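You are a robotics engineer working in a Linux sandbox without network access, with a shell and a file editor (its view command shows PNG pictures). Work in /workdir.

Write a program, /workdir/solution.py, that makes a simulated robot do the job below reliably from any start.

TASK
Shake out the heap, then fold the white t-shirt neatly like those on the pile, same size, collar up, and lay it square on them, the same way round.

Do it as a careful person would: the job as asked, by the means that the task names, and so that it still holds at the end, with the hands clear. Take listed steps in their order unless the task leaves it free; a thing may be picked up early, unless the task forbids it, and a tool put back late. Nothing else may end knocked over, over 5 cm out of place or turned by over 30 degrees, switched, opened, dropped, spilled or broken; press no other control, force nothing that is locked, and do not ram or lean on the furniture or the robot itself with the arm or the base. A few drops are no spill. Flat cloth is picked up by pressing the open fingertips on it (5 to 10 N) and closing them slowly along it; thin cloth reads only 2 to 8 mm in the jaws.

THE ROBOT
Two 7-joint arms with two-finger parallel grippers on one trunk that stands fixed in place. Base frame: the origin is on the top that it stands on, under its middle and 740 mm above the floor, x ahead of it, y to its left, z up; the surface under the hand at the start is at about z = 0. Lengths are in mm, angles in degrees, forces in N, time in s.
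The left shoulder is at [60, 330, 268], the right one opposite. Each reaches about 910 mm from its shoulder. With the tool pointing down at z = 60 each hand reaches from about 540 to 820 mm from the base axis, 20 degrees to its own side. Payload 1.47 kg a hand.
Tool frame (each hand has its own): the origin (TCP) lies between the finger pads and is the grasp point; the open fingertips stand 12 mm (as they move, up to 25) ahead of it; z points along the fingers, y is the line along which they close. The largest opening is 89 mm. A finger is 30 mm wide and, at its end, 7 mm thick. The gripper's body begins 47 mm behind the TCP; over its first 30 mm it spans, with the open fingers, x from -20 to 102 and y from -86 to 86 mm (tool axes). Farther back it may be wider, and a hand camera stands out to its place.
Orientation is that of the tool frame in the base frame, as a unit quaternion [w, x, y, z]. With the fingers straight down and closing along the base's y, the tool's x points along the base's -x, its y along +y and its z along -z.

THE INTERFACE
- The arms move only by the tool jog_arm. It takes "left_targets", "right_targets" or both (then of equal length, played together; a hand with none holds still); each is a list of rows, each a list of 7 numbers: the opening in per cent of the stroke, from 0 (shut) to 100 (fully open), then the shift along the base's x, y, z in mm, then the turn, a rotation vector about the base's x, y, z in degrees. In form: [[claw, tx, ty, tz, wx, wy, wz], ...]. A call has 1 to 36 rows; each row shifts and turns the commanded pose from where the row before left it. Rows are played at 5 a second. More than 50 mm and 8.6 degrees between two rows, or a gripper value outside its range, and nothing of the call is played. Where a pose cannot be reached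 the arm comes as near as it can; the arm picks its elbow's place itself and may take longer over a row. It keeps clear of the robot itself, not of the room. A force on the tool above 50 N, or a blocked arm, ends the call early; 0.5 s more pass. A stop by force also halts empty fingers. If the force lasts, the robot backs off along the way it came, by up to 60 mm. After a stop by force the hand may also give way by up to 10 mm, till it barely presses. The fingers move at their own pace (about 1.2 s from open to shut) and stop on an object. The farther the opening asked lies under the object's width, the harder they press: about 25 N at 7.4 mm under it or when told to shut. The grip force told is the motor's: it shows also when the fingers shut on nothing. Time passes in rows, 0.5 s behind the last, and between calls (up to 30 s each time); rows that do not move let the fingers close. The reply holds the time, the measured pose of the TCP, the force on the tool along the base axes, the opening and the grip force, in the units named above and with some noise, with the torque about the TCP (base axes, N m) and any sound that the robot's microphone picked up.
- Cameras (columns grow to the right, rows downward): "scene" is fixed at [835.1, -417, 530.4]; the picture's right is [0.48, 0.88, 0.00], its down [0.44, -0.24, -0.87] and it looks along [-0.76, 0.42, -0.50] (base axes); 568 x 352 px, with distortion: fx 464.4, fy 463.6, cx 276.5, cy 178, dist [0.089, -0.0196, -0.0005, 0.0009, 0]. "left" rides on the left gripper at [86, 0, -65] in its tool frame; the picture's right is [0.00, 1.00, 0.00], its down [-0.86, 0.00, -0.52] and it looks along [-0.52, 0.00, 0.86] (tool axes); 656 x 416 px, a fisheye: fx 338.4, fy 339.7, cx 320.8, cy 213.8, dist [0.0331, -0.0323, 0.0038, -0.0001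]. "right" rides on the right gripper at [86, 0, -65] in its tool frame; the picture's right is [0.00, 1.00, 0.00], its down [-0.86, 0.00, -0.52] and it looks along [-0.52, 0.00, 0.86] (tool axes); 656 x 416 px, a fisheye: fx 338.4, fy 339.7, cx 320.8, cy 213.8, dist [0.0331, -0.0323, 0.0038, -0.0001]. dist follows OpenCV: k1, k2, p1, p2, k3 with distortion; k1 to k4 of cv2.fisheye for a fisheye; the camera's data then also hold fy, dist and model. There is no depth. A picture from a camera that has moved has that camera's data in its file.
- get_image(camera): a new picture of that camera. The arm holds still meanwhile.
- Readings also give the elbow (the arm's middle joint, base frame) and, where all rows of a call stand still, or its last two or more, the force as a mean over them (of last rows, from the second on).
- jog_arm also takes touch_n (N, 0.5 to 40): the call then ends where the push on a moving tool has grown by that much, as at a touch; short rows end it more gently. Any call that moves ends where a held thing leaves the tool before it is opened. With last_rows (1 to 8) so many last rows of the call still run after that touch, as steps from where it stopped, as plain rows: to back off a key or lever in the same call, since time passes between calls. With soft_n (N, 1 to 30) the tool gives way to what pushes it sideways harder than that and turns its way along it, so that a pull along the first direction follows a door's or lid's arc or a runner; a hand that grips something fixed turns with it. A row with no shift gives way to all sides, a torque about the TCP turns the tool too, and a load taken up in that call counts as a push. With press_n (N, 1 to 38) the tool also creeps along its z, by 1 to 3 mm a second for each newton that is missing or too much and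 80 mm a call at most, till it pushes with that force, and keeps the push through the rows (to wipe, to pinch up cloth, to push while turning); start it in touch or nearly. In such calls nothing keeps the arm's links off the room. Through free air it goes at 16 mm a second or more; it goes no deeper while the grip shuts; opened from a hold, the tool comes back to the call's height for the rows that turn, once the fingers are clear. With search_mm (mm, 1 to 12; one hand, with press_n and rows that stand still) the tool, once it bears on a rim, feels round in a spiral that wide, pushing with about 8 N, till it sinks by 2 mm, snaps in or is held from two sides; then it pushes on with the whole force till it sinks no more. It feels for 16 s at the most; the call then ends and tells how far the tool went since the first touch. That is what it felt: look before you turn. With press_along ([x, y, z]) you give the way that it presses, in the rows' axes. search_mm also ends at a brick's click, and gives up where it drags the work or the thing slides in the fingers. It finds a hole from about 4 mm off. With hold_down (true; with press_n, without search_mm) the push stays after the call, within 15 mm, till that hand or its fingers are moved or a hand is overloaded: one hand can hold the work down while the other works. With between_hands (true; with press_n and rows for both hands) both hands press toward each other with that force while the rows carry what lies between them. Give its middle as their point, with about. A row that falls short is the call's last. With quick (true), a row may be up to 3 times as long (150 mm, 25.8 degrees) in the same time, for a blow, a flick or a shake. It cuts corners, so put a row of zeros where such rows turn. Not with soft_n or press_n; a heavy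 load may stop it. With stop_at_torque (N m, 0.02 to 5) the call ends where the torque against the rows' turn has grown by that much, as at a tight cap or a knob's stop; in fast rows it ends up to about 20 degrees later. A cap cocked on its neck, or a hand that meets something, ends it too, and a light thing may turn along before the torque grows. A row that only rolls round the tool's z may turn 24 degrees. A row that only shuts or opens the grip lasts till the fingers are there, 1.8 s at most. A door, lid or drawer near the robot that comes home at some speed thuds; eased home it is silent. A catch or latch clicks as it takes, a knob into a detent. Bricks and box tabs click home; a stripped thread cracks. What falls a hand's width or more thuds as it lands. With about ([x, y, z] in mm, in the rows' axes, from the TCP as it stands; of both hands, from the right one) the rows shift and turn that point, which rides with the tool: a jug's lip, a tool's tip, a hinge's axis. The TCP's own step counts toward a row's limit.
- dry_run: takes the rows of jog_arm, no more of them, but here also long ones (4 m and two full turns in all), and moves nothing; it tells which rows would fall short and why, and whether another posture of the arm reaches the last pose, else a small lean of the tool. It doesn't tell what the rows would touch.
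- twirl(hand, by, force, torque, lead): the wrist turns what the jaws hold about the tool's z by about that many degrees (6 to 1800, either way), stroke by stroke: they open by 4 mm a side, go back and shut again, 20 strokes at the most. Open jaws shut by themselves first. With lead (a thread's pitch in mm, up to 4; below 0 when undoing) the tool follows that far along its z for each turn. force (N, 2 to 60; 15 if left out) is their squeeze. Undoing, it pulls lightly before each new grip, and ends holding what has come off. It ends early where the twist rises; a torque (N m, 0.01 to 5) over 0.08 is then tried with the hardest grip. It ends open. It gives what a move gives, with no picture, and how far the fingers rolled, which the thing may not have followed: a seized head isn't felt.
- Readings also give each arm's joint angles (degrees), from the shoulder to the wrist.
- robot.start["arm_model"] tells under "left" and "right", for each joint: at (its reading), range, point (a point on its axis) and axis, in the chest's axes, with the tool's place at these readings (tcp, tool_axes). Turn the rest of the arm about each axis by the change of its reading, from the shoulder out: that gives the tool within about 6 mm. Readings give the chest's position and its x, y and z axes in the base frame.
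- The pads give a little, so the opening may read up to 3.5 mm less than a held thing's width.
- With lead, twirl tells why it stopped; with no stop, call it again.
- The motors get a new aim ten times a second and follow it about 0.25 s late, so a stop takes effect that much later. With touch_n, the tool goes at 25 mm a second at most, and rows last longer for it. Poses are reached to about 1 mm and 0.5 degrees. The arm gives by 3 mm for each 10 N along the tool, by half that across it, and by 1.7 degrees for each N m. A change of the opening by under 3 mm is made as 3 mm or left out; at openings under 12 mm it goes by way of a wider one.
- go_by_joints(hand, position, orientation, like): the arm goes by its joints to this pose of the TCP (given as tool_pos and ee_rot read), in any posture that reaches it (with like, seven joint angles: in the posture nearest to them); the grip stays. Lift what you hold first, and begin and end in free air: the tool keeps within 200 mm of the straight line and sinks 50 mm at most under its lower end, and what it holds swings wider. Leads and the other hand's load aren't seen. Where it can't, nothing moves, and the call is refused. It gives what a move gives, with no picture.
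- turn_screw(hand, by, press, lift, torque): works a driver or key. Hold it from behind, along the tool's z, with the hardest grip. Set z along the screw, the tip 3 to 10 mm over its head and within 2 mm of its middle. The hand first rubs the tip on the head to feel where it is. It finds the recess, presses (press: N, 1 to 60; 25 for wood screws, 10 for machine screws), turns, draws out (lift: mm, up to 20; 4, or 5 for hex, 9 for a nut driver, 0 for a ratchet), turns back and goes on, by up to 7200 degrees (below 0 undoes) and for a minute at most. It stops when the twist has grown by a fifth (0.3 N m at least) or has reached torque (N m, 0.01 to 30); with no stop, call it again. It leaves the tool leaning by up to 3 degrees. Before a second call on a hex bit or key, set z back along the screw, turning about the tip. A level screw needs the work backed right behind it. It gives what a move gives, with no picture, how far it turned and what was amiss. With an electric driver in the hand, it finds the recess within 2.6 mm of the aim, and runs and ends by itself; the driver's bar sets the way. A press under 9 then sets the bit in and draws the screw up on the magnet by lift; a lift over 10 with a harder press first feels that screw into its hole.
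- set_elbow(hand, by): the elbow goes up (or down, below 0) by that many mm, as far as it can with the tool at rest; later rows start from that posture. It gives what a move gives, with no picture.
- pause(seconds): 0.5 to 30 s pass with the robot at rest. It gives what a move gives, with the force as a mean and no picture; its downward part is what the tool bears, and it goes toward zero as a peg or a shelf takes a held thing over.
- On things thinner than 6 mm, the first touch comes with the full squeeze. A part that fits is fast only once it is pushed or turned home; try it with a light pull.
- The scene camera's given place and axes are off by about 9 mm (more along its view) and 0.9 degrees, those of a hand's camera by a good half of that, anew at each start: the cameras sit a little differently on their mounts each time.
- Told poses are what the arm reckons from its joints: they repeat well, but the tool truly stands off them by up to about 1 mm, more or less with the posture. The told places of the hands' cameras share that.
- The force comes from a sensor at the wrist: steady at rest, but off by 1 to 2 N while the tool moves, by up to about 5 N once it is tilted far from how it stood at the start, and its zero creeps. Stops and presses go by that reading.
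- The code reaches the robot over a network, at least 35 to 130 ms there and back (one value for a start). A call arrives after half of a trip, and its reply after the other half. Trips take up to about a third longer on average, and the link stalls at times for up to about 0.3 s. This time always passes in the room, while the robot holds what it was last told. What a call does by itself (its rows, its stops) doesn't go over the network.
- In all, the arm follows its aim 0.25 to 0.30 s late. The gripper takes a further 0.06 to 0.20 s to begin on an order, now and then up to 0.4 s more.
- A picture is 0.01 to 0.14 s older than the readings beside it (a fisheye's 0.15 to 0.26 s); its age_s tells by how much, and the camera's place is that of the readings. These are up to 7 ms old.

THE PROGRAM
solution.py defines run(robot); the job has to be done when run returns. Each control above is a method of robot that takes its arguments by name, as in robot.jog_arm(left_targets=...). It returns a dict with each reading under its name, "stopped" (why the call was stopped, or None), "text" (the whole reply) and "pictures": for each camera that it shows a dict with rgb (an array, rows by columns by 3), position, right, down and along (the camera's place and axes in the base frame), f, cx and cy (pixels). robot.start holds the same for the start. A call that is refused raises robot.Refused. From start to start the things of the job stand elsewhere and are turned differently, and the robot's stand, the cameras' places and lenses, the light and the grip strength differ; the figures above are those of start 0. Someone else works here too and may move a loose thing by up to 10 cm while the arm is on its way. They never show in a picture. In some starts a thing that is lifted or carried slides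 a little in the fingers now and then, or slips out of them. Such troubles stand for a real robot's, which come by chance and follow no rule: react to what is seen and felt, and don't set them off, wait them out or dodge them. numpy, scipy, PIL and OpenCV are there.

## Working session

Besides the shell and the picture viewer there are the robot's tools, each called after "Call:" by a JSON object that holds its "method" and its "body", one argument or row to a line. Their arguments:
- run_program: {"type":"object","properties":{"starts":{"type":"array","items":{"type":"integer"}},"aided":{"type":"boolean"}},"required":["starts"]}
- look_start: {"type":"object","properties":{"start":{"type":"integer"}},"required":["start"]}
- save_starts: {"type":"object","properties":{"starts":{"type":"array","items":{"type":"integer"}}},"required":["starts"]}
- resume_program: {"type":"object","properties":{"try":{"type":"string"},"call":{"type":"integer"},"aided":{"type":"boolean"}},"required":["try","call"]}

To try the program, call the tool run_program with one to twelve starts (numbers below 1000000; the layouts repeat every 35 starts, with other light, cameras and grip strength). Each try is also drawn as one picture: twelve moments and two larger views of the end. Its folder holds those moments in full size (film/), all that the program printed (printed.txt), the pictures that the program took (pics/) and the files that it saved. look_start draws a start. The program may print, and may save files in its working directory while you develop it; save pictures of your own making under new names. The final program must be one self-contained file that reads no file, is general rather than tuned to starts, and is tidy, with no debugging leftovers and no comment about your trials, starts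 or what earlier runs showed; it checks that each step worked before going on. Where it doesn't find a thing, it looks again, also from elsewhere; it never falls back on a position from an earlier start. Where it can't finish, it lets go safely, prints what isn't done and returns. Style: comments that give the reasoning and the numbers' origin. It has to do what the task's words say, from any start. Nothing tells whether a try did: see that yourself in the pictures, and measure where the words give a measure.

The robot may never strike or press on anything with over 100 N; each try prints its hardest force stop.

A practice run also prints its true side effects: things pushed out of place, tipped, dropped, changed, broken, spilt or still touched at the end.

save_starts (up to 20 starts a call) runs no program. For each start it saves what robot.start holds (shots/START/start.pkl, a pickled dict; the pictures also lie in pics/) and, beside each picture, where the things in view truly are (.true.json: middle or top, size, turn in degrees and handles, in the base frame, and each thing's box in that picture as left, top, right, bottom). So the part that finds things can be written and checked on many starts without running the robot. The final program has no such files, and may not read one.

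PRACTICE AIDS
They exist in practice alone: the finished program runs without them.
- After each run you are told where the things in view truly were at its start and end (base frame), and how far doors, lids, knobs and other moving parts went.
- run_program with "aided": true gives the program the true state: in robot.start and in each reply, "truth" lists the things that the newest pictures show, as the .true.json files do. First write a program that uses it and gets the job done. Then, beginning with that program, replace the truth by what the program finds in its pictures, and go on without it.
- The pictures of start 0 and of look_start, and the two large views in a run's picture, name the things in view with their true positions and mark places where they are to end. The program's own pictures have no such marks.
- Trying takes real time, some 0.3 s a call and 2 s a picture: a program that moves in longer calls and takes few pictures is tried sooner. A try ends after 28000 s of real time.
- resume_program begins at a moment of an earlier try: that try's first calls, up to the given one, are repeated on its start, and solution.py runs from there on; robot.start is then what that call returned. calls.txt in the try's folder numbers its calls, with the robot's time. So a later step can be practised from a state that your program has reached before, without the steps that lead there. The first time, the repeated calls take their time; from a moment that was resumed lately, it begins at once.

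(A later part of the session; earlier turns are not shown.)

```bash
cd /workdir && cat src/35*.py src/40*.py
```

```text
# ---------------------------------------------------------------- the white shirt
# One half of the spread shirt, u across it and v from the hem toward the collar, as measured
# in pictures: hem corner, armpit, the two ends of the cuff, shoulder, neck.
HALF_SHIRT = np.array([[176, 0], [176, 280], [215, 295], [215, 385], [150, 437], [55, 478]], float)
SHIRT = np.vstack([HALF_SHIRT, HALF_SHIRT[::-1] * [-1, 1]])
HALF_BODY, SHIRT_LENGTH = 176.0, 478.0


class Cloth:
    """The white shirt's outline, as it lies on the table."""

    def __init__(self, view, room, stacked=False):
        self.view, self.room = view, room
        # The pile's top is seen beyond its foot; there, only what is whiter than it counts.
        pile = room.pile.corners(8)
        on_pile = painted(hull([*pile, *self.projected(pile, PILE_TOP, view.height)]))
        allowed = view.seen & (room.on_table > -30) & (room.off_tall > 0)
        bright = view.light > np.where(on_pile | stacked, room.pile.light + 0.14, 0.22)
        white = opened(allowed & bright & (view.warmth < 0.25), 3)
        blue = view.blue & allowed & (stacked | ~on_pile)
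        parts = patches(ndi.binary_closing(white | blue, iterations=3), 6000)
        if not parts:
            raise Trouble("the white shirt is not to be seen")
        self.mask = ndi.binary_fill_holes(parts[0])
        self.points, self.edge = GRID[self.mask], outline(self.mask)
        self.middle, self.depth = self.points.mean(0), depth_in(self.mask)
        self.ink = GRID[blue & (self.depth > 2)]
        self.whole = view.seen[(self.depth < 0) & (self.depth > -6)].mean() > 0.97

    def projected(self, points, height, onto):
        """Where the camera's rays through points at one height meet another height."""
        camera = self.view.shot.place
        return camera[:2] + (points - camera[:2]) * (camera[2] - onto) / (camera[2] - height)

    def outward(self, point):
        """The direction in which the outline points at one of its points."""
        return angle_of(point - self.points[norm(self.points - point) < 55].mean(0))

    def farthest(self, direction):
        """The outline's outermost point in a direction; of a blunt end, its middle."""
        reach = self.edge @ way(direction)
        close = self.edge[(reach > reach.max() - 4) & (norm(self.edge - self.edge[reach.argmax()]) < 50)]
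        return self.edge[norm(self.edge - close.mean(0)).argmin()]

    def tips(self):
        """The parts that stick out, the most pointed and farthest out first."""
        found = []
        for point in (self.farthest(direction) for direction in range(0, 360, 15)):
            filled = (norm(self.points - point) < 55).sum() * CELL ** 2 / (np.pi * 55 ** 2)
            # On the side turned from the camera, a heap's top is seen beyond its foot.
            averted = max(0, (point - self.view.shot.place[:2]) @ way(self.outward(point)))
            found.append((norm(point - self.middle) - 200 * filled - 0.1 * averted, point))
        tips = []
        for _, point in sorted(found, key=lambda item: -item[0]):
            if all(norm(point - other) > 45 for other in tips):
                tips.append(point)
        return tips

    def spot(self, tip, inset=14.0):
        """Where and along which direction to pinch a tip."""
        direction = self.outward(tip)
        point, ground = tip - inset * way(direction), 0.0
        raised_point = self.projected(point, self.view.height, PILE_TOP + 10)
        if sample(self.room.off_pile, raised_point) < 0:
            point, ground = raised_point, PILE_TOP + 10
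        return Spot(point, direction, ground, (0, -30, 30, 90))

    def side(self, frame, side, stations):
        """How far the outline lies to one side (1 or -1) of a frame's v axis, at these v."""
        return side * extent(self.mask, frame, stations)[(side + 1) // 2]

    def ends(self, frame, stations):
        """The v at which the outline begins and ends, at these u."""
        return extent(self.mask, frame, stations, across=False)

    def along_sides(self, shirt, sides, last):
        """The frame, turned and shifted to the mean line of these sides from the hem up to
        v = `last`; and how far they stray from that line, as rows of u."""
        stations = np.arange(25, last, 15.0)
        for _ in range(3):
            edges = np.array([side * self.side(shirt, side, stations) for side in sides])
            met = np.isfinite(edges).all(0)
            if met.sum() < 8:
                raise Trouble("the shirt is not where it was left")
            slope, shift = np.polyfit(stations[met], edges.mean(0)[met], 1)
            start = np.nanmedian(self.ends(shirt, shift - 100 * np.mean(sides) + np.arange(-60, 61, 10))[0])
            shirt = Frame(shirt.at(shift + slope * start, start), shirt.angle + np.degrees(np.arctan(slope)))
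        return shirt, edges

    def neck(self, shirt):
        """The point midway between the collar's tips, which stand out from the shoulders."""
        u, v = shirt.of(self.edge)
        tips = [np.argmax(np.where(np.abs(side * u - 55) < 42, v + 0.2 * side * u, -np.inf)) for side in (1, -1)]
        return self.edge[tips].mean(0)

    def lies_flat(self, shirt):
        """Whether hem, sides and neck lie where a spread shirt has them, and the shoulders as
        far out as they will show; sleeves may lie as they like, since they are folded in."""
        half = np.vstack([np.linspace(*pair, 8) for pair in (
            ([10, 0], [160, 0]), ([HALF_BODY, 15], [HALF_BODY, 255]), ([110, 454], HALF_SHIRT[-1]))])
        off = np.abs(sample(self.depth, shirt.at(half[:, 0] * [[1], [-1]], half[:, 1])))
        say('   flat?', float(np.percentile(off, 90)), float(off.max()), float(shirt.of(self.edge)[1].max()))
        return np.percentile(off, 90) < 13 and off.max() < 20 and shirt.of(self.edge)[1].max() < SHIRT_LENGTH + 22

    def hem_spots(self, shirt):
        """The hem's corners, to be pinched across the hem, just inside both edges."""
        spots = []
        for side in (1, -1):
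            near = self.edge[norm(self.edge - shirt.at(side * HALF_BODY, 0)) < 90]
            u, v = shirt.of(near[np.argmax(near @ (side * shirt.side - shirt.along))])
            u = side * (np.fmin(self.side(shirt, side, [v + 25])[0], abs(u) + 10) - 17)
            spots.append(Spot(shirt.at(u, np.fmax(self.ends(shirt, [u - 8 * side])[0][0], v - 10) + 4), shirt.angle))
        return spots


def find_hem(cloth):
    """The end of the cloth that looks most like the hem: a straight edge and two square sides.

    Gives its frame (origin at the hem's middle, v into the shirt) and the share of those
    three edges that the outline follows."""
    across, up = np.linspace(-0.9, 0.9, 21), np.arange(15, 211, 15.0)

    def edges(half):
        return np.concatenate([across * half, 0 * up + half, 0 * up - half]), np.concatenate([0 * across, up, up])

    def misfit(values):
        return sample(cloth.depth, Frame(values[:2], values[2]).at(*edges(values[3])))

    guesses = []
    shifts = np.stack(np.meshgrid(np.arange(-96, 97, 12.0), np.arange(-6, 80, 12.0)), -1).reshape(-1, 2)
    for angle in range(0, 360, 5):
        frame = Frame(cloth.middle, angle)
        origins = frame.at(shifts[:, 0], frame.of(cloth.edge)[1].min() + shifts[:, 1])
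        off = sample(cloth.depth, origins[:, None] + Frame([0, 0], angle).at(*edges(HALF_BODY - 5)))
        cost = np.minimum(np.abs(off), 30).mean(1)
        guesses.append((cost.min(), angle, origins[cost.argmin()]))
    found = []
    for _, angle, origin in sorted(guesses, key=lambda guess: guess[0]):
        if len(found) < 4 and all(abs(wrap(angle - other.angle)) > 40 for other, _ in found):
            # Soft pleats make the body narrower, by up to 30 mm; it is never much wider.
            fit = least_squares(misfit, [*origin, angle, HALF_BODY - 5], loss="cauchy", f_scale=6,
                                bounds=([-np.inf] * 3 + [HALF_BODY - 15], [np.inf] * 3 + [HALF_BODY + 4])).x
            found.append((Frame(fit[:2], fit[2]), np.mean(np.exp(-(misfit(fit) / 14) ** 2))))
    return max(found, key=lambda hem: hem[1])


class Folded:
    """The measures of the folded shirt. Its frame lies at its middle, with v toward the collar."""

    def __init__(self, cloth, angle):
        self.cloth = cloth
        self.frame, self.width, self.length = squared(cloth.mask, Frame(cloth.middle, angle))
        u, v = self.frame.of(cloth.edge)
        self.sticking_out = max(np.abs(u).max() - self.width / 2, np.abs(v).max() - self.length / 2)
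        self.filled = len(cloth.points) * CELL ** 2 / (np.ptp(u) * np.ptp(v))
        self.collar_off = abs(self.frame.of(cloth.neck(self.frame))[0])

    def faults(self, pile, slack=0):
        """What keeps it from being folded neatly, like the pile's shirts.

        Those bulge some 15 mm beyond the size that their edges give, so the sizes that are
        within 25 mm of both lie mostly above that."""
        say('  folded', self.frame.origin, self.frame.angle, self.width, self.length, 'out', self.sticking_out, 'fill', self.filled, 'collar', self.collar_off, 'ink', len(self.cloth.ink))
        checks = {"its size is off": max(abs(self.width - pile.width - 6), abs(self.length - pile.length - 8)) < 17 + slack,
                  "something sticks out": self.sticking_out < 17,
                  "it is not square": self.filled > 0.82,
                  "its front is not on top": len(self.cloth.ink) > 150,
                  "its collar is not in the middle": self.collar_off < 25}
        return [fault for fault, fine in checks.items() if not fine]

    def off_edges(self, pile):
        """How far it is from the pile's four edges, at the worst."""
        u, v = pile.frame.of(self.cloth.edge)
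        off = np.array([u.max(), -u.min(), v.max(), -v.min()]) - np.repeat([pile.width, pile.length], 2) / 2 - 6
        say('  off', off, 'turn', wrap(self.frame.angle - pile.frame.angle), np.array(pile.frame.of(self.frame.origin)))
        return np.abs(off).max()


# ---------------------------------------------------------------- the arms, as a model
# A pose is [x, y, z, yaw, lean_x, lean_y]. At yaw 0 the jaws close along y and the camera
# sits on the -x side; the lean tips the fingers toward +x and +y by so many degrees.

SHOULDER = {"left": np.array([60.0, 330.0, 268.0]), "right": np.array([60.0, -330.0, 268.0])}
# Link lengths from robot.start["arm_model"]: shoulder to elbow, elbow to wrist, and from
# the wrist along and across the tool to the TCP. The wrist's roll axis stands 12.7 degrees
# off the line from the elbow.
UPPER_ARM, FOREARM, TOOL_ALONG, TOOL_ACROSS, FOREARM_KINK = 297.7, 351.2, 247.0, 76.0, 12.7
WRIST_RANGE = (150.0, 635.0)    # from the shoulder; the joints end at about 130 and 649
ROLL_RANGE = 160.0              # the last joint ends at 175
MAST_RADIUS = 40.0              # the post between the arms
# Balls that cover an arm. Those of the two long links are given along the link and toward
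# the outside of the elbow's bend, those of the hand in the tool's axes; the last is the radius.
UPPER_BALLS = np.array([[100, 18, 62], [205, 37, 52], [UPPER_ARM, 0, 62]])
FOREARM_BALLS = np.array([[70, 55, 50], [165, 42, 48], [260, 20, 48], [FOREARM, 0, 54]])
HAND_BALLS = np.array([[0, 0, -247, 50], [0, 0, -190, 46], [0, 0, -140, 46],    # flange, force sensor
                       [0, 36, -85, 42], [0, -36, -85, 42], [90, 0, -78, 36],   # body, camera
                       [0, 18, -5, 24], [0, -18, -5, 24]], float)               # half-open fingers
BALL_RADII = np.concatenate([balls[:, -1] for balls in (UPPER_BALLS, FOREARM_BALLS, HAND_BALLS)])
ARM_BALLS = len(UPPER_BALLS) + len(FOREARM_BALLS)
# How far apart the balls of the two arms must stay; the robot keeps wider of an upper arm.
BALLS_APART = np.add.outer(*[BALL_RADII + 30 * (np.arange(len(BALL_RADII)) < 2)] * 2)


def rotation(pose):
    pose = np.asarray(pose, float)
    zero = np.zeros_like(pose[..., 0])
    lean = Rotation.from_rotvec(np.stack([pose[..., 5], -pose[..., 4], zero], -1), degrees=True)
    yaw = Rotation.from_rotvec(np.stack([zero, zero, pose[..., 3]], -1), degrees=True)
    return lean * yaw * Rotation.from_quat([0, 1, 0, 0])


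def heading(hand, point):
    return angle_of(np.asarray(point)[..., :2] - SHOULDER[hand][:2])


def pose_of(hand, place, turned):
    """The inverse of `rotation`, for a TCP at this place."""
    tool = turned.apply([0, 0, 1])
    lean = unit(tool[:2]) * np.degrees(np.arccos(np.clip(-tool[2], -1, 1)))
    yaw = -angle_of((rotation([0, 0, 0, 0, *lean]).inv() * turned).apply([1, 0, 0]))
    middle = heading(hand, place - TOOL_ALONG * tool) + 180
    return np.array([*place, middle + wrap(yaw - middle), *lean])


def turn_between(first, second, axis):
    return np.degrees(np.arctan2(np.sum(np.cross(first, second) * axis, 1), np.sum(first * second, 1)))


def elbow_up(hand, poses):
    """Elbow and wrist for each pose when the elbow is at its highest, and the reach to spare."""
    camera_side, _, tool = rotation(poses).as_matrix().transpose(2, 0, 1)
    flange = poses[:, :3] - TOOL_ALONG * tool - SHOULDER[hand]
    out = unit(flange * [1, 1, 0])
    side = np.cross(out, [0, 0, 1])
    across = unit(np.cross(side, tool))
    for _ in range(2):          # the wrist's offset turns with the forearm, so go round twice
        wrist = flange - TOOL_ACROSS * across
        span, along = norm(wrist), unit(wrist)
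        foot = np.clip((span ** 2 + UPPER_ARM ** 2 - FOREARM ** 2) / (2 * span), -UPPER_ARM, UPPER_ARM)
        rise = np.sqrt(UPPER_ARM ** 2 - foot ** 2)
        elbow = foot[:, None] * along + rise[:, None] * unit(np.cross(side, along))
        forearm = unit(wrist - elbow)
        roll_axis = forearm - np.tan(np.radians(FOREARM_KINK)) * np.cross(side, forearm)
        across = unit(unit(roll_axis - np.sum(roll_axis * tool, 1)[:, None] * tool) + 0.5 * across)
    roll = poses[:, 3] - 180 - angle_of(out)
    roll += wrap(turn_between(camera_side, across, tool) - roll)
    # The joints spin where the wrist is straight, or right over the shoulder.
    spare = np.minimum.reduce([span - WRIST_RANGE[0], WRIST_RANGE[1] - span, 3 * (ROLL_RANGE - np.abs(roll)),
                               3 * (turn_between(tool, roll_axis, side) - 12), np.sum(wrist * out, 1) - 80])
    return elbow + SHOULDER[hand], wrist + SHOULDER[hand], spare


def arm_balls(hand, poses, elbow, wrist):
    upper, fore = unit(elbow - SHOULDER[hand]), unit(wrist - elbow)
    hinge = unit(np.cross(upper, fore))
    return np.concatenate([
        SHOULDER[hand] + UPPER_BALLS[:, :2] @ np.stack([upper, np.cross(upper, hinge)], 1),
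        elbow[:, None] + FOREARM_BALLS[:, :2] @ np.stack([fore, np.cross(fore, hinge)], 1),
        poses[:, None, :3] + HAND_BALLS[:, :3] @ rotation(poses).inv().as_matrix()], 1)


def room_for(hand, poses, room, posture=None):
    """For each pose, the least gap (mm) of one arm to its own limits, the robot's fixed parts
    and the room; and its balls. The posture is (elbows, wrists, reach to spare)."""
    shape, poses = poses.shape[:-1], poses.reshape(-1, 6)
    elbow, wrist, spare = posture or elbow_up(hand, poses)
    balls = arm_balls(hand, poses, elbow, wrist)
    flat, height = balls[..., :2], balls[..., 2]
    gaps = [norm(flat) - MAST_RADIUS, room.gap(flat, height), room.over_pile(flat, height)]
    # The columns that carry the arms, with the margins that the robot itself keeps from them.
    own = np.hypot(norm(flat - SHOULDER[hand][:2]), np.maximum(height - SHOULDER[hand][2], 0)) - 68
    own[:, :ARM_BALLS] = np.inf         # the arm grows out of this one
    other = np.hypot(norm(flat - SHOULDER[OTHER[hand]][:2]), np.maximum(height - 380, 0))
    gaps += [own, other - np.interp(height, [100, 220], [68, 108])]
    gap = (np.minimum.reduce(gaps) - BALL_RADII).min(1)
    over_table = (height - BALL_RADII)[:, :-2].min(1)
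    gap = np.minimum.reduce([gap, spare + 10, over_table])
    return gap.reshape(shape), balls.reshape(*shape, len(BALL_RADII), 3)


def between(left, right):
    """The gap between two arms, given as their balls."""
    squares = ((left ** 2).sum(-1)[..., None] + (right ** 2).sum(-1)[..., None, :]
               - 2 * left @ np.swapaxes(right, -1, -2))
    return (np.sqrt(np.maximum(squares, 0)) - BALLS_APART).min((-2, -1))


def clearance(tracks, room, postures=None):
    """The least gap at each row of the hands' tracks; a track of one pose is a hand at rest."""
    gaps, balls = zip(*(room_for(hand, tracks[hand], room, postures and postures[hand]) for hand in HANDS))
    return np.minimum.reduce([between(*balls)] + [gap for gap in gaps if len(gap) > 1])


def eased(hand, poses, room):
    """The poses, leaning toward or away from the shoulder as little as gives the arm room."""
    eased_poses = np.array(poses, float)
    poses = eased_poses.reshape(-1, 6)
    tight = room_for(hand, poses, room)[0] < 20
    if tight.any():
        extra = np.arange(-54, 67, 6.0)
        tried = np.repeat(poses[tight, None], len(extra), 1)
        tried[..., 4:] += extra[:, None] * way(heading(hand, tried))
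        worth = np.minimum(room_for(hand, tried, room)[0], 20) - 0.3 * np.abs(extra)
        poses[tight] = tried[np.arange(len(tried)), worth.argmax(1)]
    return eased_poses


def yaws_for(hand, point, closing):
    """The hand's yaws that close the jaws along this direction."""
    middle = heading(hand, point) + 180
    off = wrap(closing - 90 - middle, 180)
    return [middle + k for k in (off, off - np.copysign(180, off)) if abs(k) < ROLL_RANGE]


def tracks_through(start, stops, step=48.0):
    """Rows for both hands from their start poses through the stops ({hand: pose} each)."""
    now = {hand: np.array(start[hand], float) for hand in HANDS}
    tracks = {hand: [now[hand]] for hand in HANDS}
    moved = {hand for stop in stops for hand in stop}
    for stop in stops:
        change = {hand: np.asarray(stop.get(hand, now[hand]), float) - now[hand] for hand in moved}
        # a row may shift by 50 mm and turn by 8.6 degrees
        count = max(max(norm(d[:3]) / step, norm(d[3:]) / 7.5) for d in change.values())
        count = max(1, int(np.ceil(count)))
        for hand, d in change.items():
            tracks[hand] += [now[hand] + d * k / count for k in range(1, count + 1)]
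            now[hand] = now[hand] + d
    return {hand: np.array(track) for hand, track in tracks.items()}


class Chain:
    """An arm's seven joints. It follows rows with the least motion of the joints, whereby its
    elbow strays from the highest place, which the plans assume."""

    def __init__(self, hand, model):
        self.hand, chest = hand, SHOULDER[hand] * [0, 0, 1]
        self.at, self.limits = np.array(model["at"], float), np.array(model["range"], float)
        self.points, self.axes = model["point"] + chest, unit(np.array(model["axis"], float))
        self.tcp, self.tool = model["tcp"] + chest, np.transpose(model["tool_axes"])

    def placed(self, angles):
        """The joints' points and axes, the TCP and the tool's axes at these joint angles."""
        turn, shift, points, axes = np.eye(3), np.zeros(3), [], []
        for point, axis, angle in zip(self.points, self.axes, np.radians(angles - self.at)):
            points.append(turn @ point + shift)
            axes.append(turn @ axis)
            turn = turn @ cv2.Rodrigues(axis * angle)[0]
            shift = points[-1] - turn @ point
        return np.array(points), np.array(axes), turn @ self.tcp + shift, turn @ self.tool

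    def toward(self, angles, pose, rounds=3, used=np.ones((7, 1))):
        """The nearest joint angles that reach a pose (Gauss-Newton; a radian counts as 200 mm)."""
        goal = rotation(pose).as_matrix()
        for _ in range(rounds):
            points, axes, tcp, tool = self.placed(angles)
            error = np.append(pose[:3] - tcp, 200 * cv2.Rodrigues(goal @ tool.T)[0])
            effect = used * np.hstack([np.cross(axes, tcp - points), 200 * axes])
            change = np.degrees(effect @ np.linalg.solve(effect.T @ effect + 100 * np.eye(6), error))
            angles = angles + change * 20 / max(20, np.abs(change).max())
        return angles

    def posture(self, series):
        """The elbows, wrists and room to the joints' ends for a series of joint angles.

        A third joint at 35 degrees counts as no room left, since from there on it strays fast."""
        points = np.array([self.placed(angles)[0] for angles in series])
        to_end = np.minimum(series - self.limits[:, 0], self.limits[:, 1] - series).min(1)
        return points[:, 3], points[:, 5], np.minimum(3 * (to_end - 4), np.maximum(35 - np.abs(series[:, 2]), -10))

    def follow(self, angles, track):
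        """The postures along a track of rows."""
        return self.posture(np.array(list(accumulate(track, self.toward, initial=angles))[1:]))

    def sweep(self, begin, end):
        """The poses and postures on the way from one set of joint angles to another."""
        series = np.linspace(begin, end, 3 + int(np.abs((end - begin)[:6]).max() / 7 + abs(end[6] - begin[6]) / 30))
        poses = [pose_of(self.hand, tcp, Rotation.from_matrix(tool)) for *_, tcp, tool in map(self.placed, series)]
        return np.array(poses), self.posture(series)

    def angles_for(self, pose, third=0.0):
        """The joint angles for a pose, given the third; with none, the elbow is at its highest."""
        out, mirror = heading(self.hand, pose), np.sign(SHOULDER[self.hand][1])
        guess = np.array([-mirror * out, -20, third, 110, 0, 70, mirror * (pose[3] - 180 - out)])
        return self.toward(guess, pose, 15, 1 - np.eye(7)[:, [2]])
```

```bash
cd /workdir && cat src/45*.py
```

```text
# ---------------------------------------------------------------- planning
FINGER = 25.0           # the shut fingertips stand this far under the TCP
PINCH_HEIGHT = 42.0     # of the TCP over flat cloth, before it feels down to it
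HOVER = 130.0           # of the TCP while an empty hand passes over cloth
SAFE_GAP = 5.0          # the balls are fuller than the links, so a small gap between them will do
AMPLE_GAP = 25.0        # more room than this is not sought

# A place to pinch: the direction along which the jaws close, the height of what the cloth
# lies on, by how many degrees the closing direction may be off, and by how many the hand
# leans so that the finger on that side is the lower one.
Spot = namedtuple("Spot", "point closing ground skews dip", defaults=(0.0, (0, -25, 25), 0))
# `over` and `start` hold a pose for each hand: before it goes down to the cloth, and after.
Plan = namedtuple("Plan", "worth over start stops")


def rests(hand, room):
    """High poses out of the other arm's way, on several headings from the shoulder."""
    side = np.sign(SHOULDER[hand][1])
    poses = np.array([[*(SHOULDER[hand][:2] + 320 * way(side * a)), 520, 180 + side * a, *(5 * way(side * a))]
                      for a in (0, -15, 20, 45, -35, 70)])
    return poses[room_for(hand, poses, room)[0] > SAFE_GAP]


def detours(hand, begin, goal, room):
    """Poses by way of which a hand may go: on the straight line, and above or inward of its ends."""
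    poses = [*np.linspace(begin, goal, 4)[1:3]]
    for pose in (begin, goal):
        poses += [[*pose[:2], max(pose[2], 330), *pose[3:]],
                  [*(pose[:2] + [400, 0]) / 2, max(pose[2], 200), pose[3], 0, 0]]
    poses = eased(hand, poses, room)
    return poses[room_for(hand, poses, room)[0] > 0]


def route(chains, angles, begin, goal, room, refused):
    """Moves by the joints, [(hand, pose)], that take the hands in turn from their poses to their
    goals, if need be by way of detours and rests. An A* search; gives None without a way."""
    poses = {hand: [begin[hand], goal[hand], *rests(hand, room), *detours(hand, begin[hand], goal[hand], room)]
             for hand in HANDS}
    places = {hand: [angles[hand]] + [chains[hand].angles_for(pose) for pose in poses[hand][1:]] for hand in HANDS}
    there = {hand: np.abs(goal[hand] - begin[hand]).max() < 3 for hand in HANDS}

    def seconds(hand, a, b):
        return 0 if a == b or there[hand] and (a, b) == (0, 1) else 1 + np.abs(places[hand][a] - places[hand][b]).max() / 50

    @cache
    def swept(hand, a, b):
        track, posture = chains[hand].sweep(places[hand][a], places[hand][b])
        gaps, balls = room_for(hand, track, room, posture)
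        # go_by_joints would seek another way if this one strayed 200 mm or sank by 50.
        strays = norm(track[:, :3] - np.linspace(track[0, :3], track[-1, :3], len(track)))
        lowest = min(track[0, 2], track[-1, 2])
        return np.minimum.reduce([gaps, 190 - strays, track[:, 2] - max(lowest - 45, min(lowest, HOVER) - 20)]), balls

    queue, seen = [(0, 0, (0, 0), ())], set()
    while queue:
        _, cost, state, moves = heappop(queue)
        if not any(seconds(hand, k, 1) for hand, k in zip(HANDS, state)):
            return [(hand, poses[hand][k]) for hand, k in moves]
        if state not in seen:
            seen.add(state)
            for side, hand in enumerate(HANDS):
                standing = swept(OTHER[hand], state[1 - side], state[1 - side])[1][:1]
                for k in range(1, len(poses[hand])):
                    gaps, balls = swept(hand, state[side], k)
                    gaps = np.minimum(gaps, between(balls, standing))
                    lack = min(AMPLE_GAP, gaps[0], gaps[-1] if k == 1 else np.inf) - gaps.min()
                    ends = np.append(poses[hand][state[side]], poses[hand][k])
                    if gaps.min() > min(0, gaps[0]) - 12 and all(norm(ends - other) > 10 for other in refused):
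                        after = (k, state[1]) if side == 0 else (state[0], k)
                        spent = cost + seconds(hand, state[side], k) + (max(lack, 0) / 8) ** 2
                        left = sum(seconds(other, j, 1) for other, j in zip(HANDS, after))
                        heappush(queue, (spent + left, spent, after, (*moves, (hand, k))))
    return None


def ways_for(hand, spot, path, room, tilts, skews):
    """The ways in which a hand can pinch a spot and follow a path: costs and stops for each.

    A path's rows are poses, but with yaws and leans added to those of the pinch; a seventh
    number tells how much of the pinch's own lean is left. A hand may tilt about its line of
    closing, since both fingertips then still touch."""
    grips = np.reshape([[*spot.point, spot.ground + PINCH_HEIGHT, yaw,
                         *Frame([0, 0], spot.closing + skew).at(tilt, -spot.dip),
                         0.4 * abs(tilt) + 0.3 * abs(skew) + 0.02 * abs(yaw - 180 - heading(hand, spot.point))]
                        for skew in skews for tilt in tilts
                        for yaw in yaws_for(hand, spot.point, spot.closing + skew)], (-1, 7))
    grips = grips[room_for(hand, grips[:, :6], room)[0] > SAFE_GAP]
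    path = np.array([[*spot.point, spot.ground + HOVER, 0, 0, 0, 1], *path], float)
    stops = np.repeat(path[None, :, :6], len(grips), 0)
    stops[..., 3] += grips[:, None, 3]
    stops[..., 4:] += grips[:, None, 4:6] * path[:, 6:]
    stops = eased(hand, stops, room)
    costs = grips[:, 6] + 0.3 * np.maximum(norm(stops[..., 4:]).max(1) - 30, 0)
    stops = np.concatenate([stops[:, :1], grips[:, None, :6], stops[:, 1:]], 1)
    for pose in room.shunned:
        costs = costs + 20 * (norm(stops - pose).min(1) < 20)
    return costs, stops


def plan_for(tasks, room, tilts=(0, -14, 14, -28, 28)):
    """The best plan for {hand: (spot, path)}, or None. A hand without a task gets out of the way."""
    count = 2 + len(next(iter(tasks.values()))[1])
    rows = np.linspace(0, count - 1, 4 * count - 3)
    blend = np.maximum(0, 1 - np.abs(rows[:, None] - np.arange(count)))     # from stops to rows
    best = None
    for plain in (True, False):         # upright hands first; most often they will do
        ways = []
        for hand in HANDS:
            if hand in tasks:
                spot, path = tasks[hand]
                costs, stops = ways_for(hand, spot, path, room, *(((0,), (0,)) if plain else (tilts, spot.skews)))
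            else:
                stops = np.repeat(rests(hand, room)[:, None], count, 1)
                costs = 0.1 * np.arange(len(stops))
            gaps, balls = room_for(hand, blend @ stops, room)
            gaps = gaps.min(1) if hand in tasks else np.full(len(stops), AMPLE_GAP)
            clear = gaps > SAFE_GAP
            ways.append((costs[clear], stops[clear], gaps[clear], balls[clear].astype(np.float32)))
            if not clear.any():
                break
        else:
            costs, stops, gaps, balls = zip(*ways)
            gap = np.minimum(between(balls[0][:, None], balls[1][None]).min(-1), np.minimum.outer(*gaps))
            worth = np.where(gap > SAFE_GAP, np.minimum(gap, AMPLE_GAP) - np.add.outer(*costs), -np.inf)
            chosen = np.unravel_index(worth.argmax(), worth.shape)
            if worth[chosen] > (best.worth if best else -np.inf):
                poses = {hand: options[k] for hand, options, k in zip(HANDS, stops, chosen)}
                best = Plan(worth[chosen], {hand: poses[hand][0] for hand in HANDS},
                            {hand: poses[hand][1] for hand in tasks},
                            [{hand: poses[hand][k] for hand in tasks} for k in range(2, count)])
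        if best and best.worth > 10:
            break
    return best


def best_of(plans):
    return max((plan for plan in plans if plan), key=lambda plan: plan.worth, default=None)


def best_laying(frames, planner, count=6):
    """Weighs room for the cloth against room for the arms; gives (plan, frame) or None."""
    tried = ((spare, planner(frame), frame) for spare, frame in frames)
    found = list(islice((item for item in tried if item[1]), count))
    return max(found, key=lambda item: 0.5 * min(item[0], 25) + item[1].worth)[1:] if found else None


def layings(pinched, lying, hanging, room):
    """Where cloth may be laid, the roomiest first: [(room in mm, frame)].

    A frame's origin is where the hands end and its v the way they drag. In it are given the
    points to be pinched next, the cloth's outline, and where it hangs before it touches."""
    origins = GRID[::8, ::8][room.workable[::8, ::8] > -10]
    found = []
    for angle in range(0, 360, 10):
        turned = Frame([0, 0], angle)
        spare = np.min([weight * sample(layer, origins[:, None] + turned.at(*np.transpose(points))).min(1)
                        for layer, points, weight in ((room.workable, pinched, 1), (room.free, lying, 1),
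                                                      (room.airy, hanging, 2))], 0)
        chosen = []
        for k in np.argsort(-spare)[:150]:
            if spare[k] > -25 and len(chosen) < 6 and all(norm(origins[k] - origins[j]) > 30 for j in chosen):
                chosen.append(k)
        found += [(spare[k], Frame(origins[k], angle)) for k in chosen]
    return sorted(found, key=lambda item: -item[0])


def descent(hang, run_up=50.0):
    """(v, height) of the hands that lay hanging cloth down, ending at v = 0.

    Going forward as far as down lays the cloth without slack. The start is flatter, so that
    the lower end is already dragged as it touches and cannot tuck under."""
    top = hang + FINGER
    return [(-hang - run_up, top + 35), (-hang + 60, top - 45), (-0.45 * hang, 0.47 * hang + FINGER),
            (-45, 65), (0, FINGER + 6)]


HEM_SPAN = 2 * HALF_BODY - 32       # between the hands, when they hold the hem's corners
LIFTED = 3      # so many stops of a laying bring the cloth to where it hangs ready


def lifting(begin, frame, hang, ground=0.0):
    """(point, share of the turn, height) of the stops that lift cloth and lay it along a frame."""
    (run_up, top), *down = descent(hang)
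    ready = frame.at(0, run_up)
    return [(begin, 0, ground + 150), ((begin + ready) / 2, 0.5, 0.8 * top), (ready, 1, top),
            *((frame.at(0, v), 1, height) for v, height in down)]


def laying_plan(spots, span, hang, frame, room, sides=(1, -1)):
    """Lifts the cloth by two spots, the left hand's first, and lays it with that hand on one
    of these sides of the frame. The hands turn with the line between them, so nothing twists."""
    left, right = (spot.point for spot in spots)
    stages = lifting((left + right) / 2, frame, hang)
    stages.insert(LIFTED, stages[LIFTED - 1])       # there it is stretched
    apart = [min(norm(left - right), span)] * LIFTED + [span] * (len(stages) - LIFTED)
    plans = []
    for side in sides:
        # The arms cannot cross, so the line from the right hand to the left one stays within
        # 125 degrees of +y.
        before, after = (wrap(angle - 90) for angle in (angle_of(left - right), frame.angle + 90 * side))
        if max(abs(before), abs(after)) < 125:
            turn = after - before
            plans.append(plan_for({
                hand: (spot, [[*(middle + half * width * way(90 + before + share * turn)), height,
                               share * turn, 0, 0, 1 - share]
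                              for (middle, share, height), width in zip(stages, apart)])
                for hand, spot, half in zip(HANDS, spots, (0.5, -0.5))}, room))
    return best_of(plans)


def dragging_plan(hand, spot, hang, frame, room):
    """Lifts the cloth by one spot and draws it out along the frame, the pinched tip ahead."""
    stages = lifting(spot.point, frame, hang, spot.ground)
    turn = wrap(frame.angle - spot.closing, 180)
    return plan_for({hand: (spot, [[*point, height, share * turn, 0, 0, 1 - share]
                                   for point, share, height in stages])}, room)


def turning_plan(spots, landings, room, lean=20):
    """Two hands turn an edge over, in an arc about the line midway to where it lands."""
    paths = []
    for spot, landing in zip(spots, landings):
        move = landing - spot.point
        paths.append([[*(spot.point + share * move), FINGER + 8 + rise * norm(move) / 2, 0,
                       *(-tilt * lean * unit(move)), 1]
                      for share, rise, tilt in ((0.03, 0.2, 0), (0.2, 0.6, 0), (0.5, 0.8, 0.3),
                                                (0.8, 0.5, 0.7), (1, 0.06, 1))])
    return best_of(plan_for(dict(zip(hands, zip(spots, paths))), room) for hands in (HANDS, HANDS[::-1]))


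def flap_plan(shirt, side, places, folds, room):
    """Folds one side in. `places` are the (|u|, v) to pinch, `folds` the |u| of the fold there."""
    return turning_plan([Spot(shirt.at(side * u, v), shirt.angle + 90) for u, v in places],
                        [shirt.at(side * (2 * fold - u), v) for (u, v), fold in zip(places, folds)], room)


def halving_plan(shirt, places, reach, room):
    """Folds the collar's half over. `places` are the (u, v) to pinch; they land at `reach` - v."""
    return turning_plan([Spot(shirt.at(u, v), shirt.angle) for u, v in places],
                        [shirt.at(u, reach - v) for u, v in places], room)


def ease_of_folding(shirt, room):
    """The worth of the hardest of the steps that follow, for a shirt that lies in this frame."""
    def plans():
        yield halving_plan(shirt, [(-84, 448), (84, 448)], 468, room)
        for side in (1, -1):
            yield flap_plan(shirt, side, [(200, 360), (HALF_BODY - 8, 20)], (107, 116), room)

    worths = [plan.worth for plan in takewhile(bool, plans())]
    if len(worths) < 3:
        return -np.inf
    tow = stacking_plan(Frame(shirt.at(0, 108), shirt.angle + 180), (205, 244), room)
    # Where that tow is bad, a second one is needed, which is half as bad as no room for an arm.
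    return min(worths) + 0.7 * (np.clip(tow.worth if tow else -np.inf, -5, 20) - 20)


def folding_places(room):
    """Where the shirt can be laid out by its hem and then be folded, the best first:
    [(worth, frame of that laying, the sides of it on which the left hand can be)]."""
    places = []
    pinched = [(side * u, -v) for side in (1, -1) for u, v in ((HALF_BODY - 8, 20), (200, 360))]
    for spare, frame in layings(pinched, SHIRT * [1, -1], curtain(SHIRT_LENGTH), room):
        if sum(frame.angle == other.angle for _, other, _ in places) < 2 and len(places) < 24:
            corners = hem_at(frame)
            sides = [side for side in (1, -1)
                     if laying_plan(corners[::side], HEM_SPAN, SHIRT_LENGTH, frame, room, [side])]
            ease = ease_of_folding(Frame(frame.origin, frame.angle + 180), room) if sides else -np.inf
            if ease > -np.inf:
                places.append((ease + 0.4 * min(spare, 25), frame, sides))
    return sorted(places, key=lambda place: -place[0])


def hem_at(frame):
    """The spots at the hem's corners, once the hem is laid in this frame."""
    return [Spot(frame.at(side * HEM_SPAN / 2, 0), frame.angle) for side in (1, -1)]


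def curtain(hang):
    """Where the shirt hangs between two hands before it is laid."""
    return [(u, descent(hang)[0][0]) for u in np.linspace(-170, 170, 5)]


def hand_orders(spots, room):
    """The orders (left, right) in which the two hands can take two spots."""
    return [pair for pair in (spots, spots[::-1])
            if plan_for({hand: (spot, []) for hand, spot in zip(HANDS, pair)}, room)]


def same_face_side(pair, body):
    """The side of a laying's frame on which the left hand keeps the same face up.

    `body` is the direction in which the cloth now extends from the pair of spots."""
    return int(np.sign(wrap(body - angle_of(pair[0].point - pair[1].point))))


def hem_laying(spots, body, turn_over, places, room):
    """The best (plan, frame, whether it turns the shirt over) that lays the shirt out for folding.

    `turn_over` is true, false, or None if it may be either."""
    found = []
    pairs = hand_orders(spots, room)
    for worth, frame, sides in places:
        for pair, side in product(pairs, sides):
            turns = side != same_face_side(pair, body)
            plan = turn_over in (None, turns) and laying_plan(pair, HEM_SPAN, SHIRT_LENGTH, frame, room, [side])
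            if plan:
                found.append((worth + 0.3 * plan.worth, (plan, frame, turns)))
        if len(found) > 2:
            break
    return max(found, key=lambda item: item[0])[1] if found else None


def hem_shifting(spots, body, turn_over, places, room):
    """Like hem_laying, but a laying of the lower part only, from which hem_laying can go on.

    As the arms cannot cross, turning the shirt over mostly needs the hands to swap corners."""
    hang = 280      # enough for the hem to be recognized again
    pairs = hand_orders(spots, room)
    frames = layings([(-160, 0), (160, 0)], list(product((-170, 170), (-100, -220))), curtain(hang), room)
    for _, frame in sorted(frames, key=lambda item: abs(wrap(item[1].angle - 90, 180)) + 0.2 * abs(item[1].origin[1])
                           - min(item[0], 30)):
        for pair, side in product(pairs, (1, -1)):
            plan = laying_plan(pair, HEM_SPAN, hang, frame, room, [side])
            turns = side != same_face_side(pair, body)
            left_to_turn = None if turn_over is None else turn_over != turns
            if plan and hem_laying(hem_at(frame), frame.angle + 180, left_to_turn, places, room):
                return plan, frame, turns
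    return None


TRAIL = 165.0       # from the towing hand to the point of the shirt that does not slide sideways
# A place to tow the folded shirt by: its (u, v), the direction of the pull, the hand's dip,
# and how much cloth from behind it the pinch takes in.
Lead = namedtuple("Lead", "place direction dip gathered")


def leads(width, length):
    """The places where one pinch gets both halves: the corners of the fold, and the sides.

    At a side the outer finger comes down beside the shirt, onto what it lies on. The sleeves
    put the weight toward the fold, so the pinch goes there too."""
    for side in (1, -1):
        corner = np.array([side * (width / 2 - 20), 20 - length / 2])
        yield Lead(corner, angle_of(corner[::-1]), 0, 18)
        yield Lead(np.array([side * (width / 2 - 11), -12]), 90 * side, 20, -3)


def lead_spot(lead, frame, ground):
    return Spot(frame.at(*lead.place), frame.angle + lead.direction, ground + 4 + 0.4 * lead.dip,
                (0,) if lead.dip else (0, -20, 20, -40, 40), lead.dip)


def towing_track(axle, angles, lead, size, room):
    """The shirt follows the hand like a trailer. For its axle's points and the directions of
    the pull, gives the cost, the hand's points and the turn so far; or None without room."""
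    points = axle + TRAIL * way(angles)
    steps = np.diff(points, axis=0)
    askew = np.abs(wrap(angle_of(steps) - angles[1:]))
    if askew.max() > 72:        # pulled more sideways than that, the cloth folds over
        return None
    u, v = (np.array(list(product((-0.5, 0, 0.5), repeat=2))) * size - lead.place).T[..., None]
    turned = angles[:, None] - lead.direction
    swept = points[:, None] + u * way(turned + 90) + v * way(turned)
    tall = sample(room.off_tall, swept).min(1)
    spare = min(tall.min(), sample(room.on_table, swept).min() + 60, AMPLE_GAP)
    if spare < min(0, tall[0] - 5, tall[-1] - 5):
        return None
    # Turning shears the cloth, and against the pile's side it would push the pile.
    rubbing = 1 + 8 * (sample(room.off_pile, swept[1:]).min(1) < 0)
    run = np.append(0, np.cumsum(norm(steps)))
    even = np.linspace(0, run[-1], 3 + int(run[-1] / 45))
    return (norm(steps) @ (rubbing * (askew / 45) ** 2) / 50 + 0.4 * (AMPLE_GAP - spare),
            np.column_stack([np.interp(even, run, k) for k in points.T]), np.interp(even, run, angles) - angles[0])


def tracks_to_pile(frame, size, room):
    """[(cost, lead, points, turns)] of tows from a frame onto the pile, the gentlest first. The
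    axle is led along a Bezier curve and then straight on, so the shirt climbs the pile evenly."""
    t = np.linspace(0, 1, 41)[:, None]
    found = []
    for lead in leads(*size):
        ahead = way([frame.angle + lead.direction, room.pile.frame.angle + lead.direction])
        begin, end = np.array([frame.at(*lead.place), room.pile.frame.at(*lead.place)]) - TRAIL * ahead
        end -= lead.gathered * ahead[1]
        if (end - begin) @ ahead[1] < 100:
            continue
        for first, last, straight in product((15, 40, 80, 140, 240), (15, 40, 80, 160), (280, 220, 160, 100)):
            entry = end - straight * ahead[1]
            knots = np.array([begin, begin + first * ahead[0], entry - last * ahead[1], entry])
            curve = np.hstack([(1 - t) ** 3, 3 * t * (1 - t) ** 2, 3 * t * t * (1 - t), t ** 3]) @ knots
            tangents = np.hstack([(1 - t) ** 2, 2 * t * (1 - t), t * t]) @ np.diff(knots, axis=0)
            track = towing_track(np.vstack([curve, np.linspace(entry, end, 9)[1:]]),
                                 np.unwrap(angle_of(np.vstack([tangents, [ahead[1]] * 8])), period=360), lead, size, room)
            if track:
                found.append((track[0] + (280 - straight) / 60, lead, *track[1:]))
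    return sorted(found, key=lambda track: track[0])


def towing_plan(hand, frame, track, heights, room):
    cost, lead, points, turns = track
    spot = lead_spot(lead, frame, 0)
    path = [[*point, height, turn, *(-lead.dip * way(spot.closing + turn)), 0]
            for point, height, turn in zip(points, heights, turns)]
    plan = plan_for({hand: (spot, path[1:])}, room, (0, -14, 14))
    return plan and plan._replace(worth=plan.worth + 10 - cost)


def stacking_plan(frame, size, room):
    """Tows the folded shirt onto the pile, which only one hand reaches.

    Lifted clear by one hand it would crumple. Towed, it stays taut and slopes up to the hand,
    so it slides over the pile's edge if the hand is high there."""
    def plans():
        for track in tracks_to_pile(frame, size, room)[:8]:
            run = np.append(0, np.cumsum(norm(np.diff(track[2], axis=0))))
            heights = np.minimum.reduce([
                50 + 1.2 * run, np.interp(run[-1] - run, [0, 25, 70, 140], [86, 110, 145, 170]),
                np.interp(sample(room.off_pile, track[2]), [0, 55, 135, 215], [170, 160, 110, 62])])
            yield towing_plan(room.pile.hand, frame, track, heights, room)

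    return best_of(islice(filter(None, plans()), 2))


def staging_plan(frame, size, room):
    """A low tow in an arc, by a corner, to where stacking_plan does best: (plan, frame) or None."""
    options = []
    corners = [lead for lead in leads(*size) if not lead.dip]
    for lead, turn, radius, straight in product(corners, range(-150, 151, 30), (75, 170), (70, 200)):
        angles = frame.angle + lead.direction + np.append(np.linspace(0, turn, 13), [turn] * 3)
        steps = np.append([np.radians(abs(turn) + 1) * radius / 12] * 12, [straight / 3] * 3)
        axle = np.cumsum([frame.at(*lead.place) - TRAIL * way(angles[0]),
                          *(steps[:, None] * way((angles[1:] + angles[:-1]) / 2))], 0)
        track = towing_track(axle, angles, lead, size, room)
        if track:
            end = Frame(track[1][-1] - (norm(lead.place) - lead.gathered) * way(angles[-1]), frame.angle + turn)
            if sample(room.free, end.at(*(np.array(list(product((-0.5, 0.5), repeat=2))) * size).T)).min() > 10:
                onward = tracks_to_pile(end, size, room)
                options += [(track[0] + 2 * cost, (track[0], lead, *track[1:]), end) for cost, *_ in onward[:1]]

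    def plans():
        for _, track, end in sorted(options, key=lambda option: option[0]):
            heights = [65] * (len(track[2]) - 1) + [42]
            plan = best_of(towing_plan(hand, frame, track, heights, room) for hand in HANDS)
            onward = plan and stacking_plan(end, size, room)
            if onward:
                yield plan._replace(worth=onward.worth + 0.5 * (plan.worth - 35)), end

    return max(islice(plans(), 4), key=lambda option: option[0].worth, default=None)


def nudging_plan(folded, room):
    """Pulls the shirt, as it lies on the pile, by the part that lags most behind its place."""
    pile, options = room.pile.frame, []
    for lead in leads(folded.width, folded.length):
        spot = lead_spot(lead, folded.frame, PILE_TOP)
        # The outline shows where that part truly is; the shirt may be sheared.
        if lead.dip:
            side = int(np.sign(lead.direction))
            bulge = (folded.cloth.side(folded.frame, side, [lead.place[1]])[0] - folded.width / 2) * way(spot.closing)
        else:
            corner = np.sign(lead.place) * [folded.width / 2 - 3, folded.length / 2 - 3]
            bulge = folded.cloth.farthest(spot.closing) - folded.frame.at(*corner)
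        spot = spot._replace(point=spot.point + bulge)
        move = pile.at(*lead.place) - spot.point
        options.append((move @ way(spot.closing) + 0.3 * norm(move), lead, spot, move))
    turn = wrap(pile.angle - folded.frame.angle)
    for lag, lead, spot, move in sorted(options, key=lambda option: -option[0]):
        end = spot.point + move - lead.gathered * way(spot.closing)
        path = [[*spot.point, 86, 0, 0, 0, 1], [*((spot.point + end) / 2), 86 + 0.3 * norm(move), turn / 2, 0, 0, 1],
                [*end, 86, turn, 0, 0, 1]]
        plan = lag > 8 and plan_for({room.pile.hand: (spot, path)}, room)
        say('  nudge', lead.direction, lag, move, bool(plan))
        if plan:
            return plan
    return None
```

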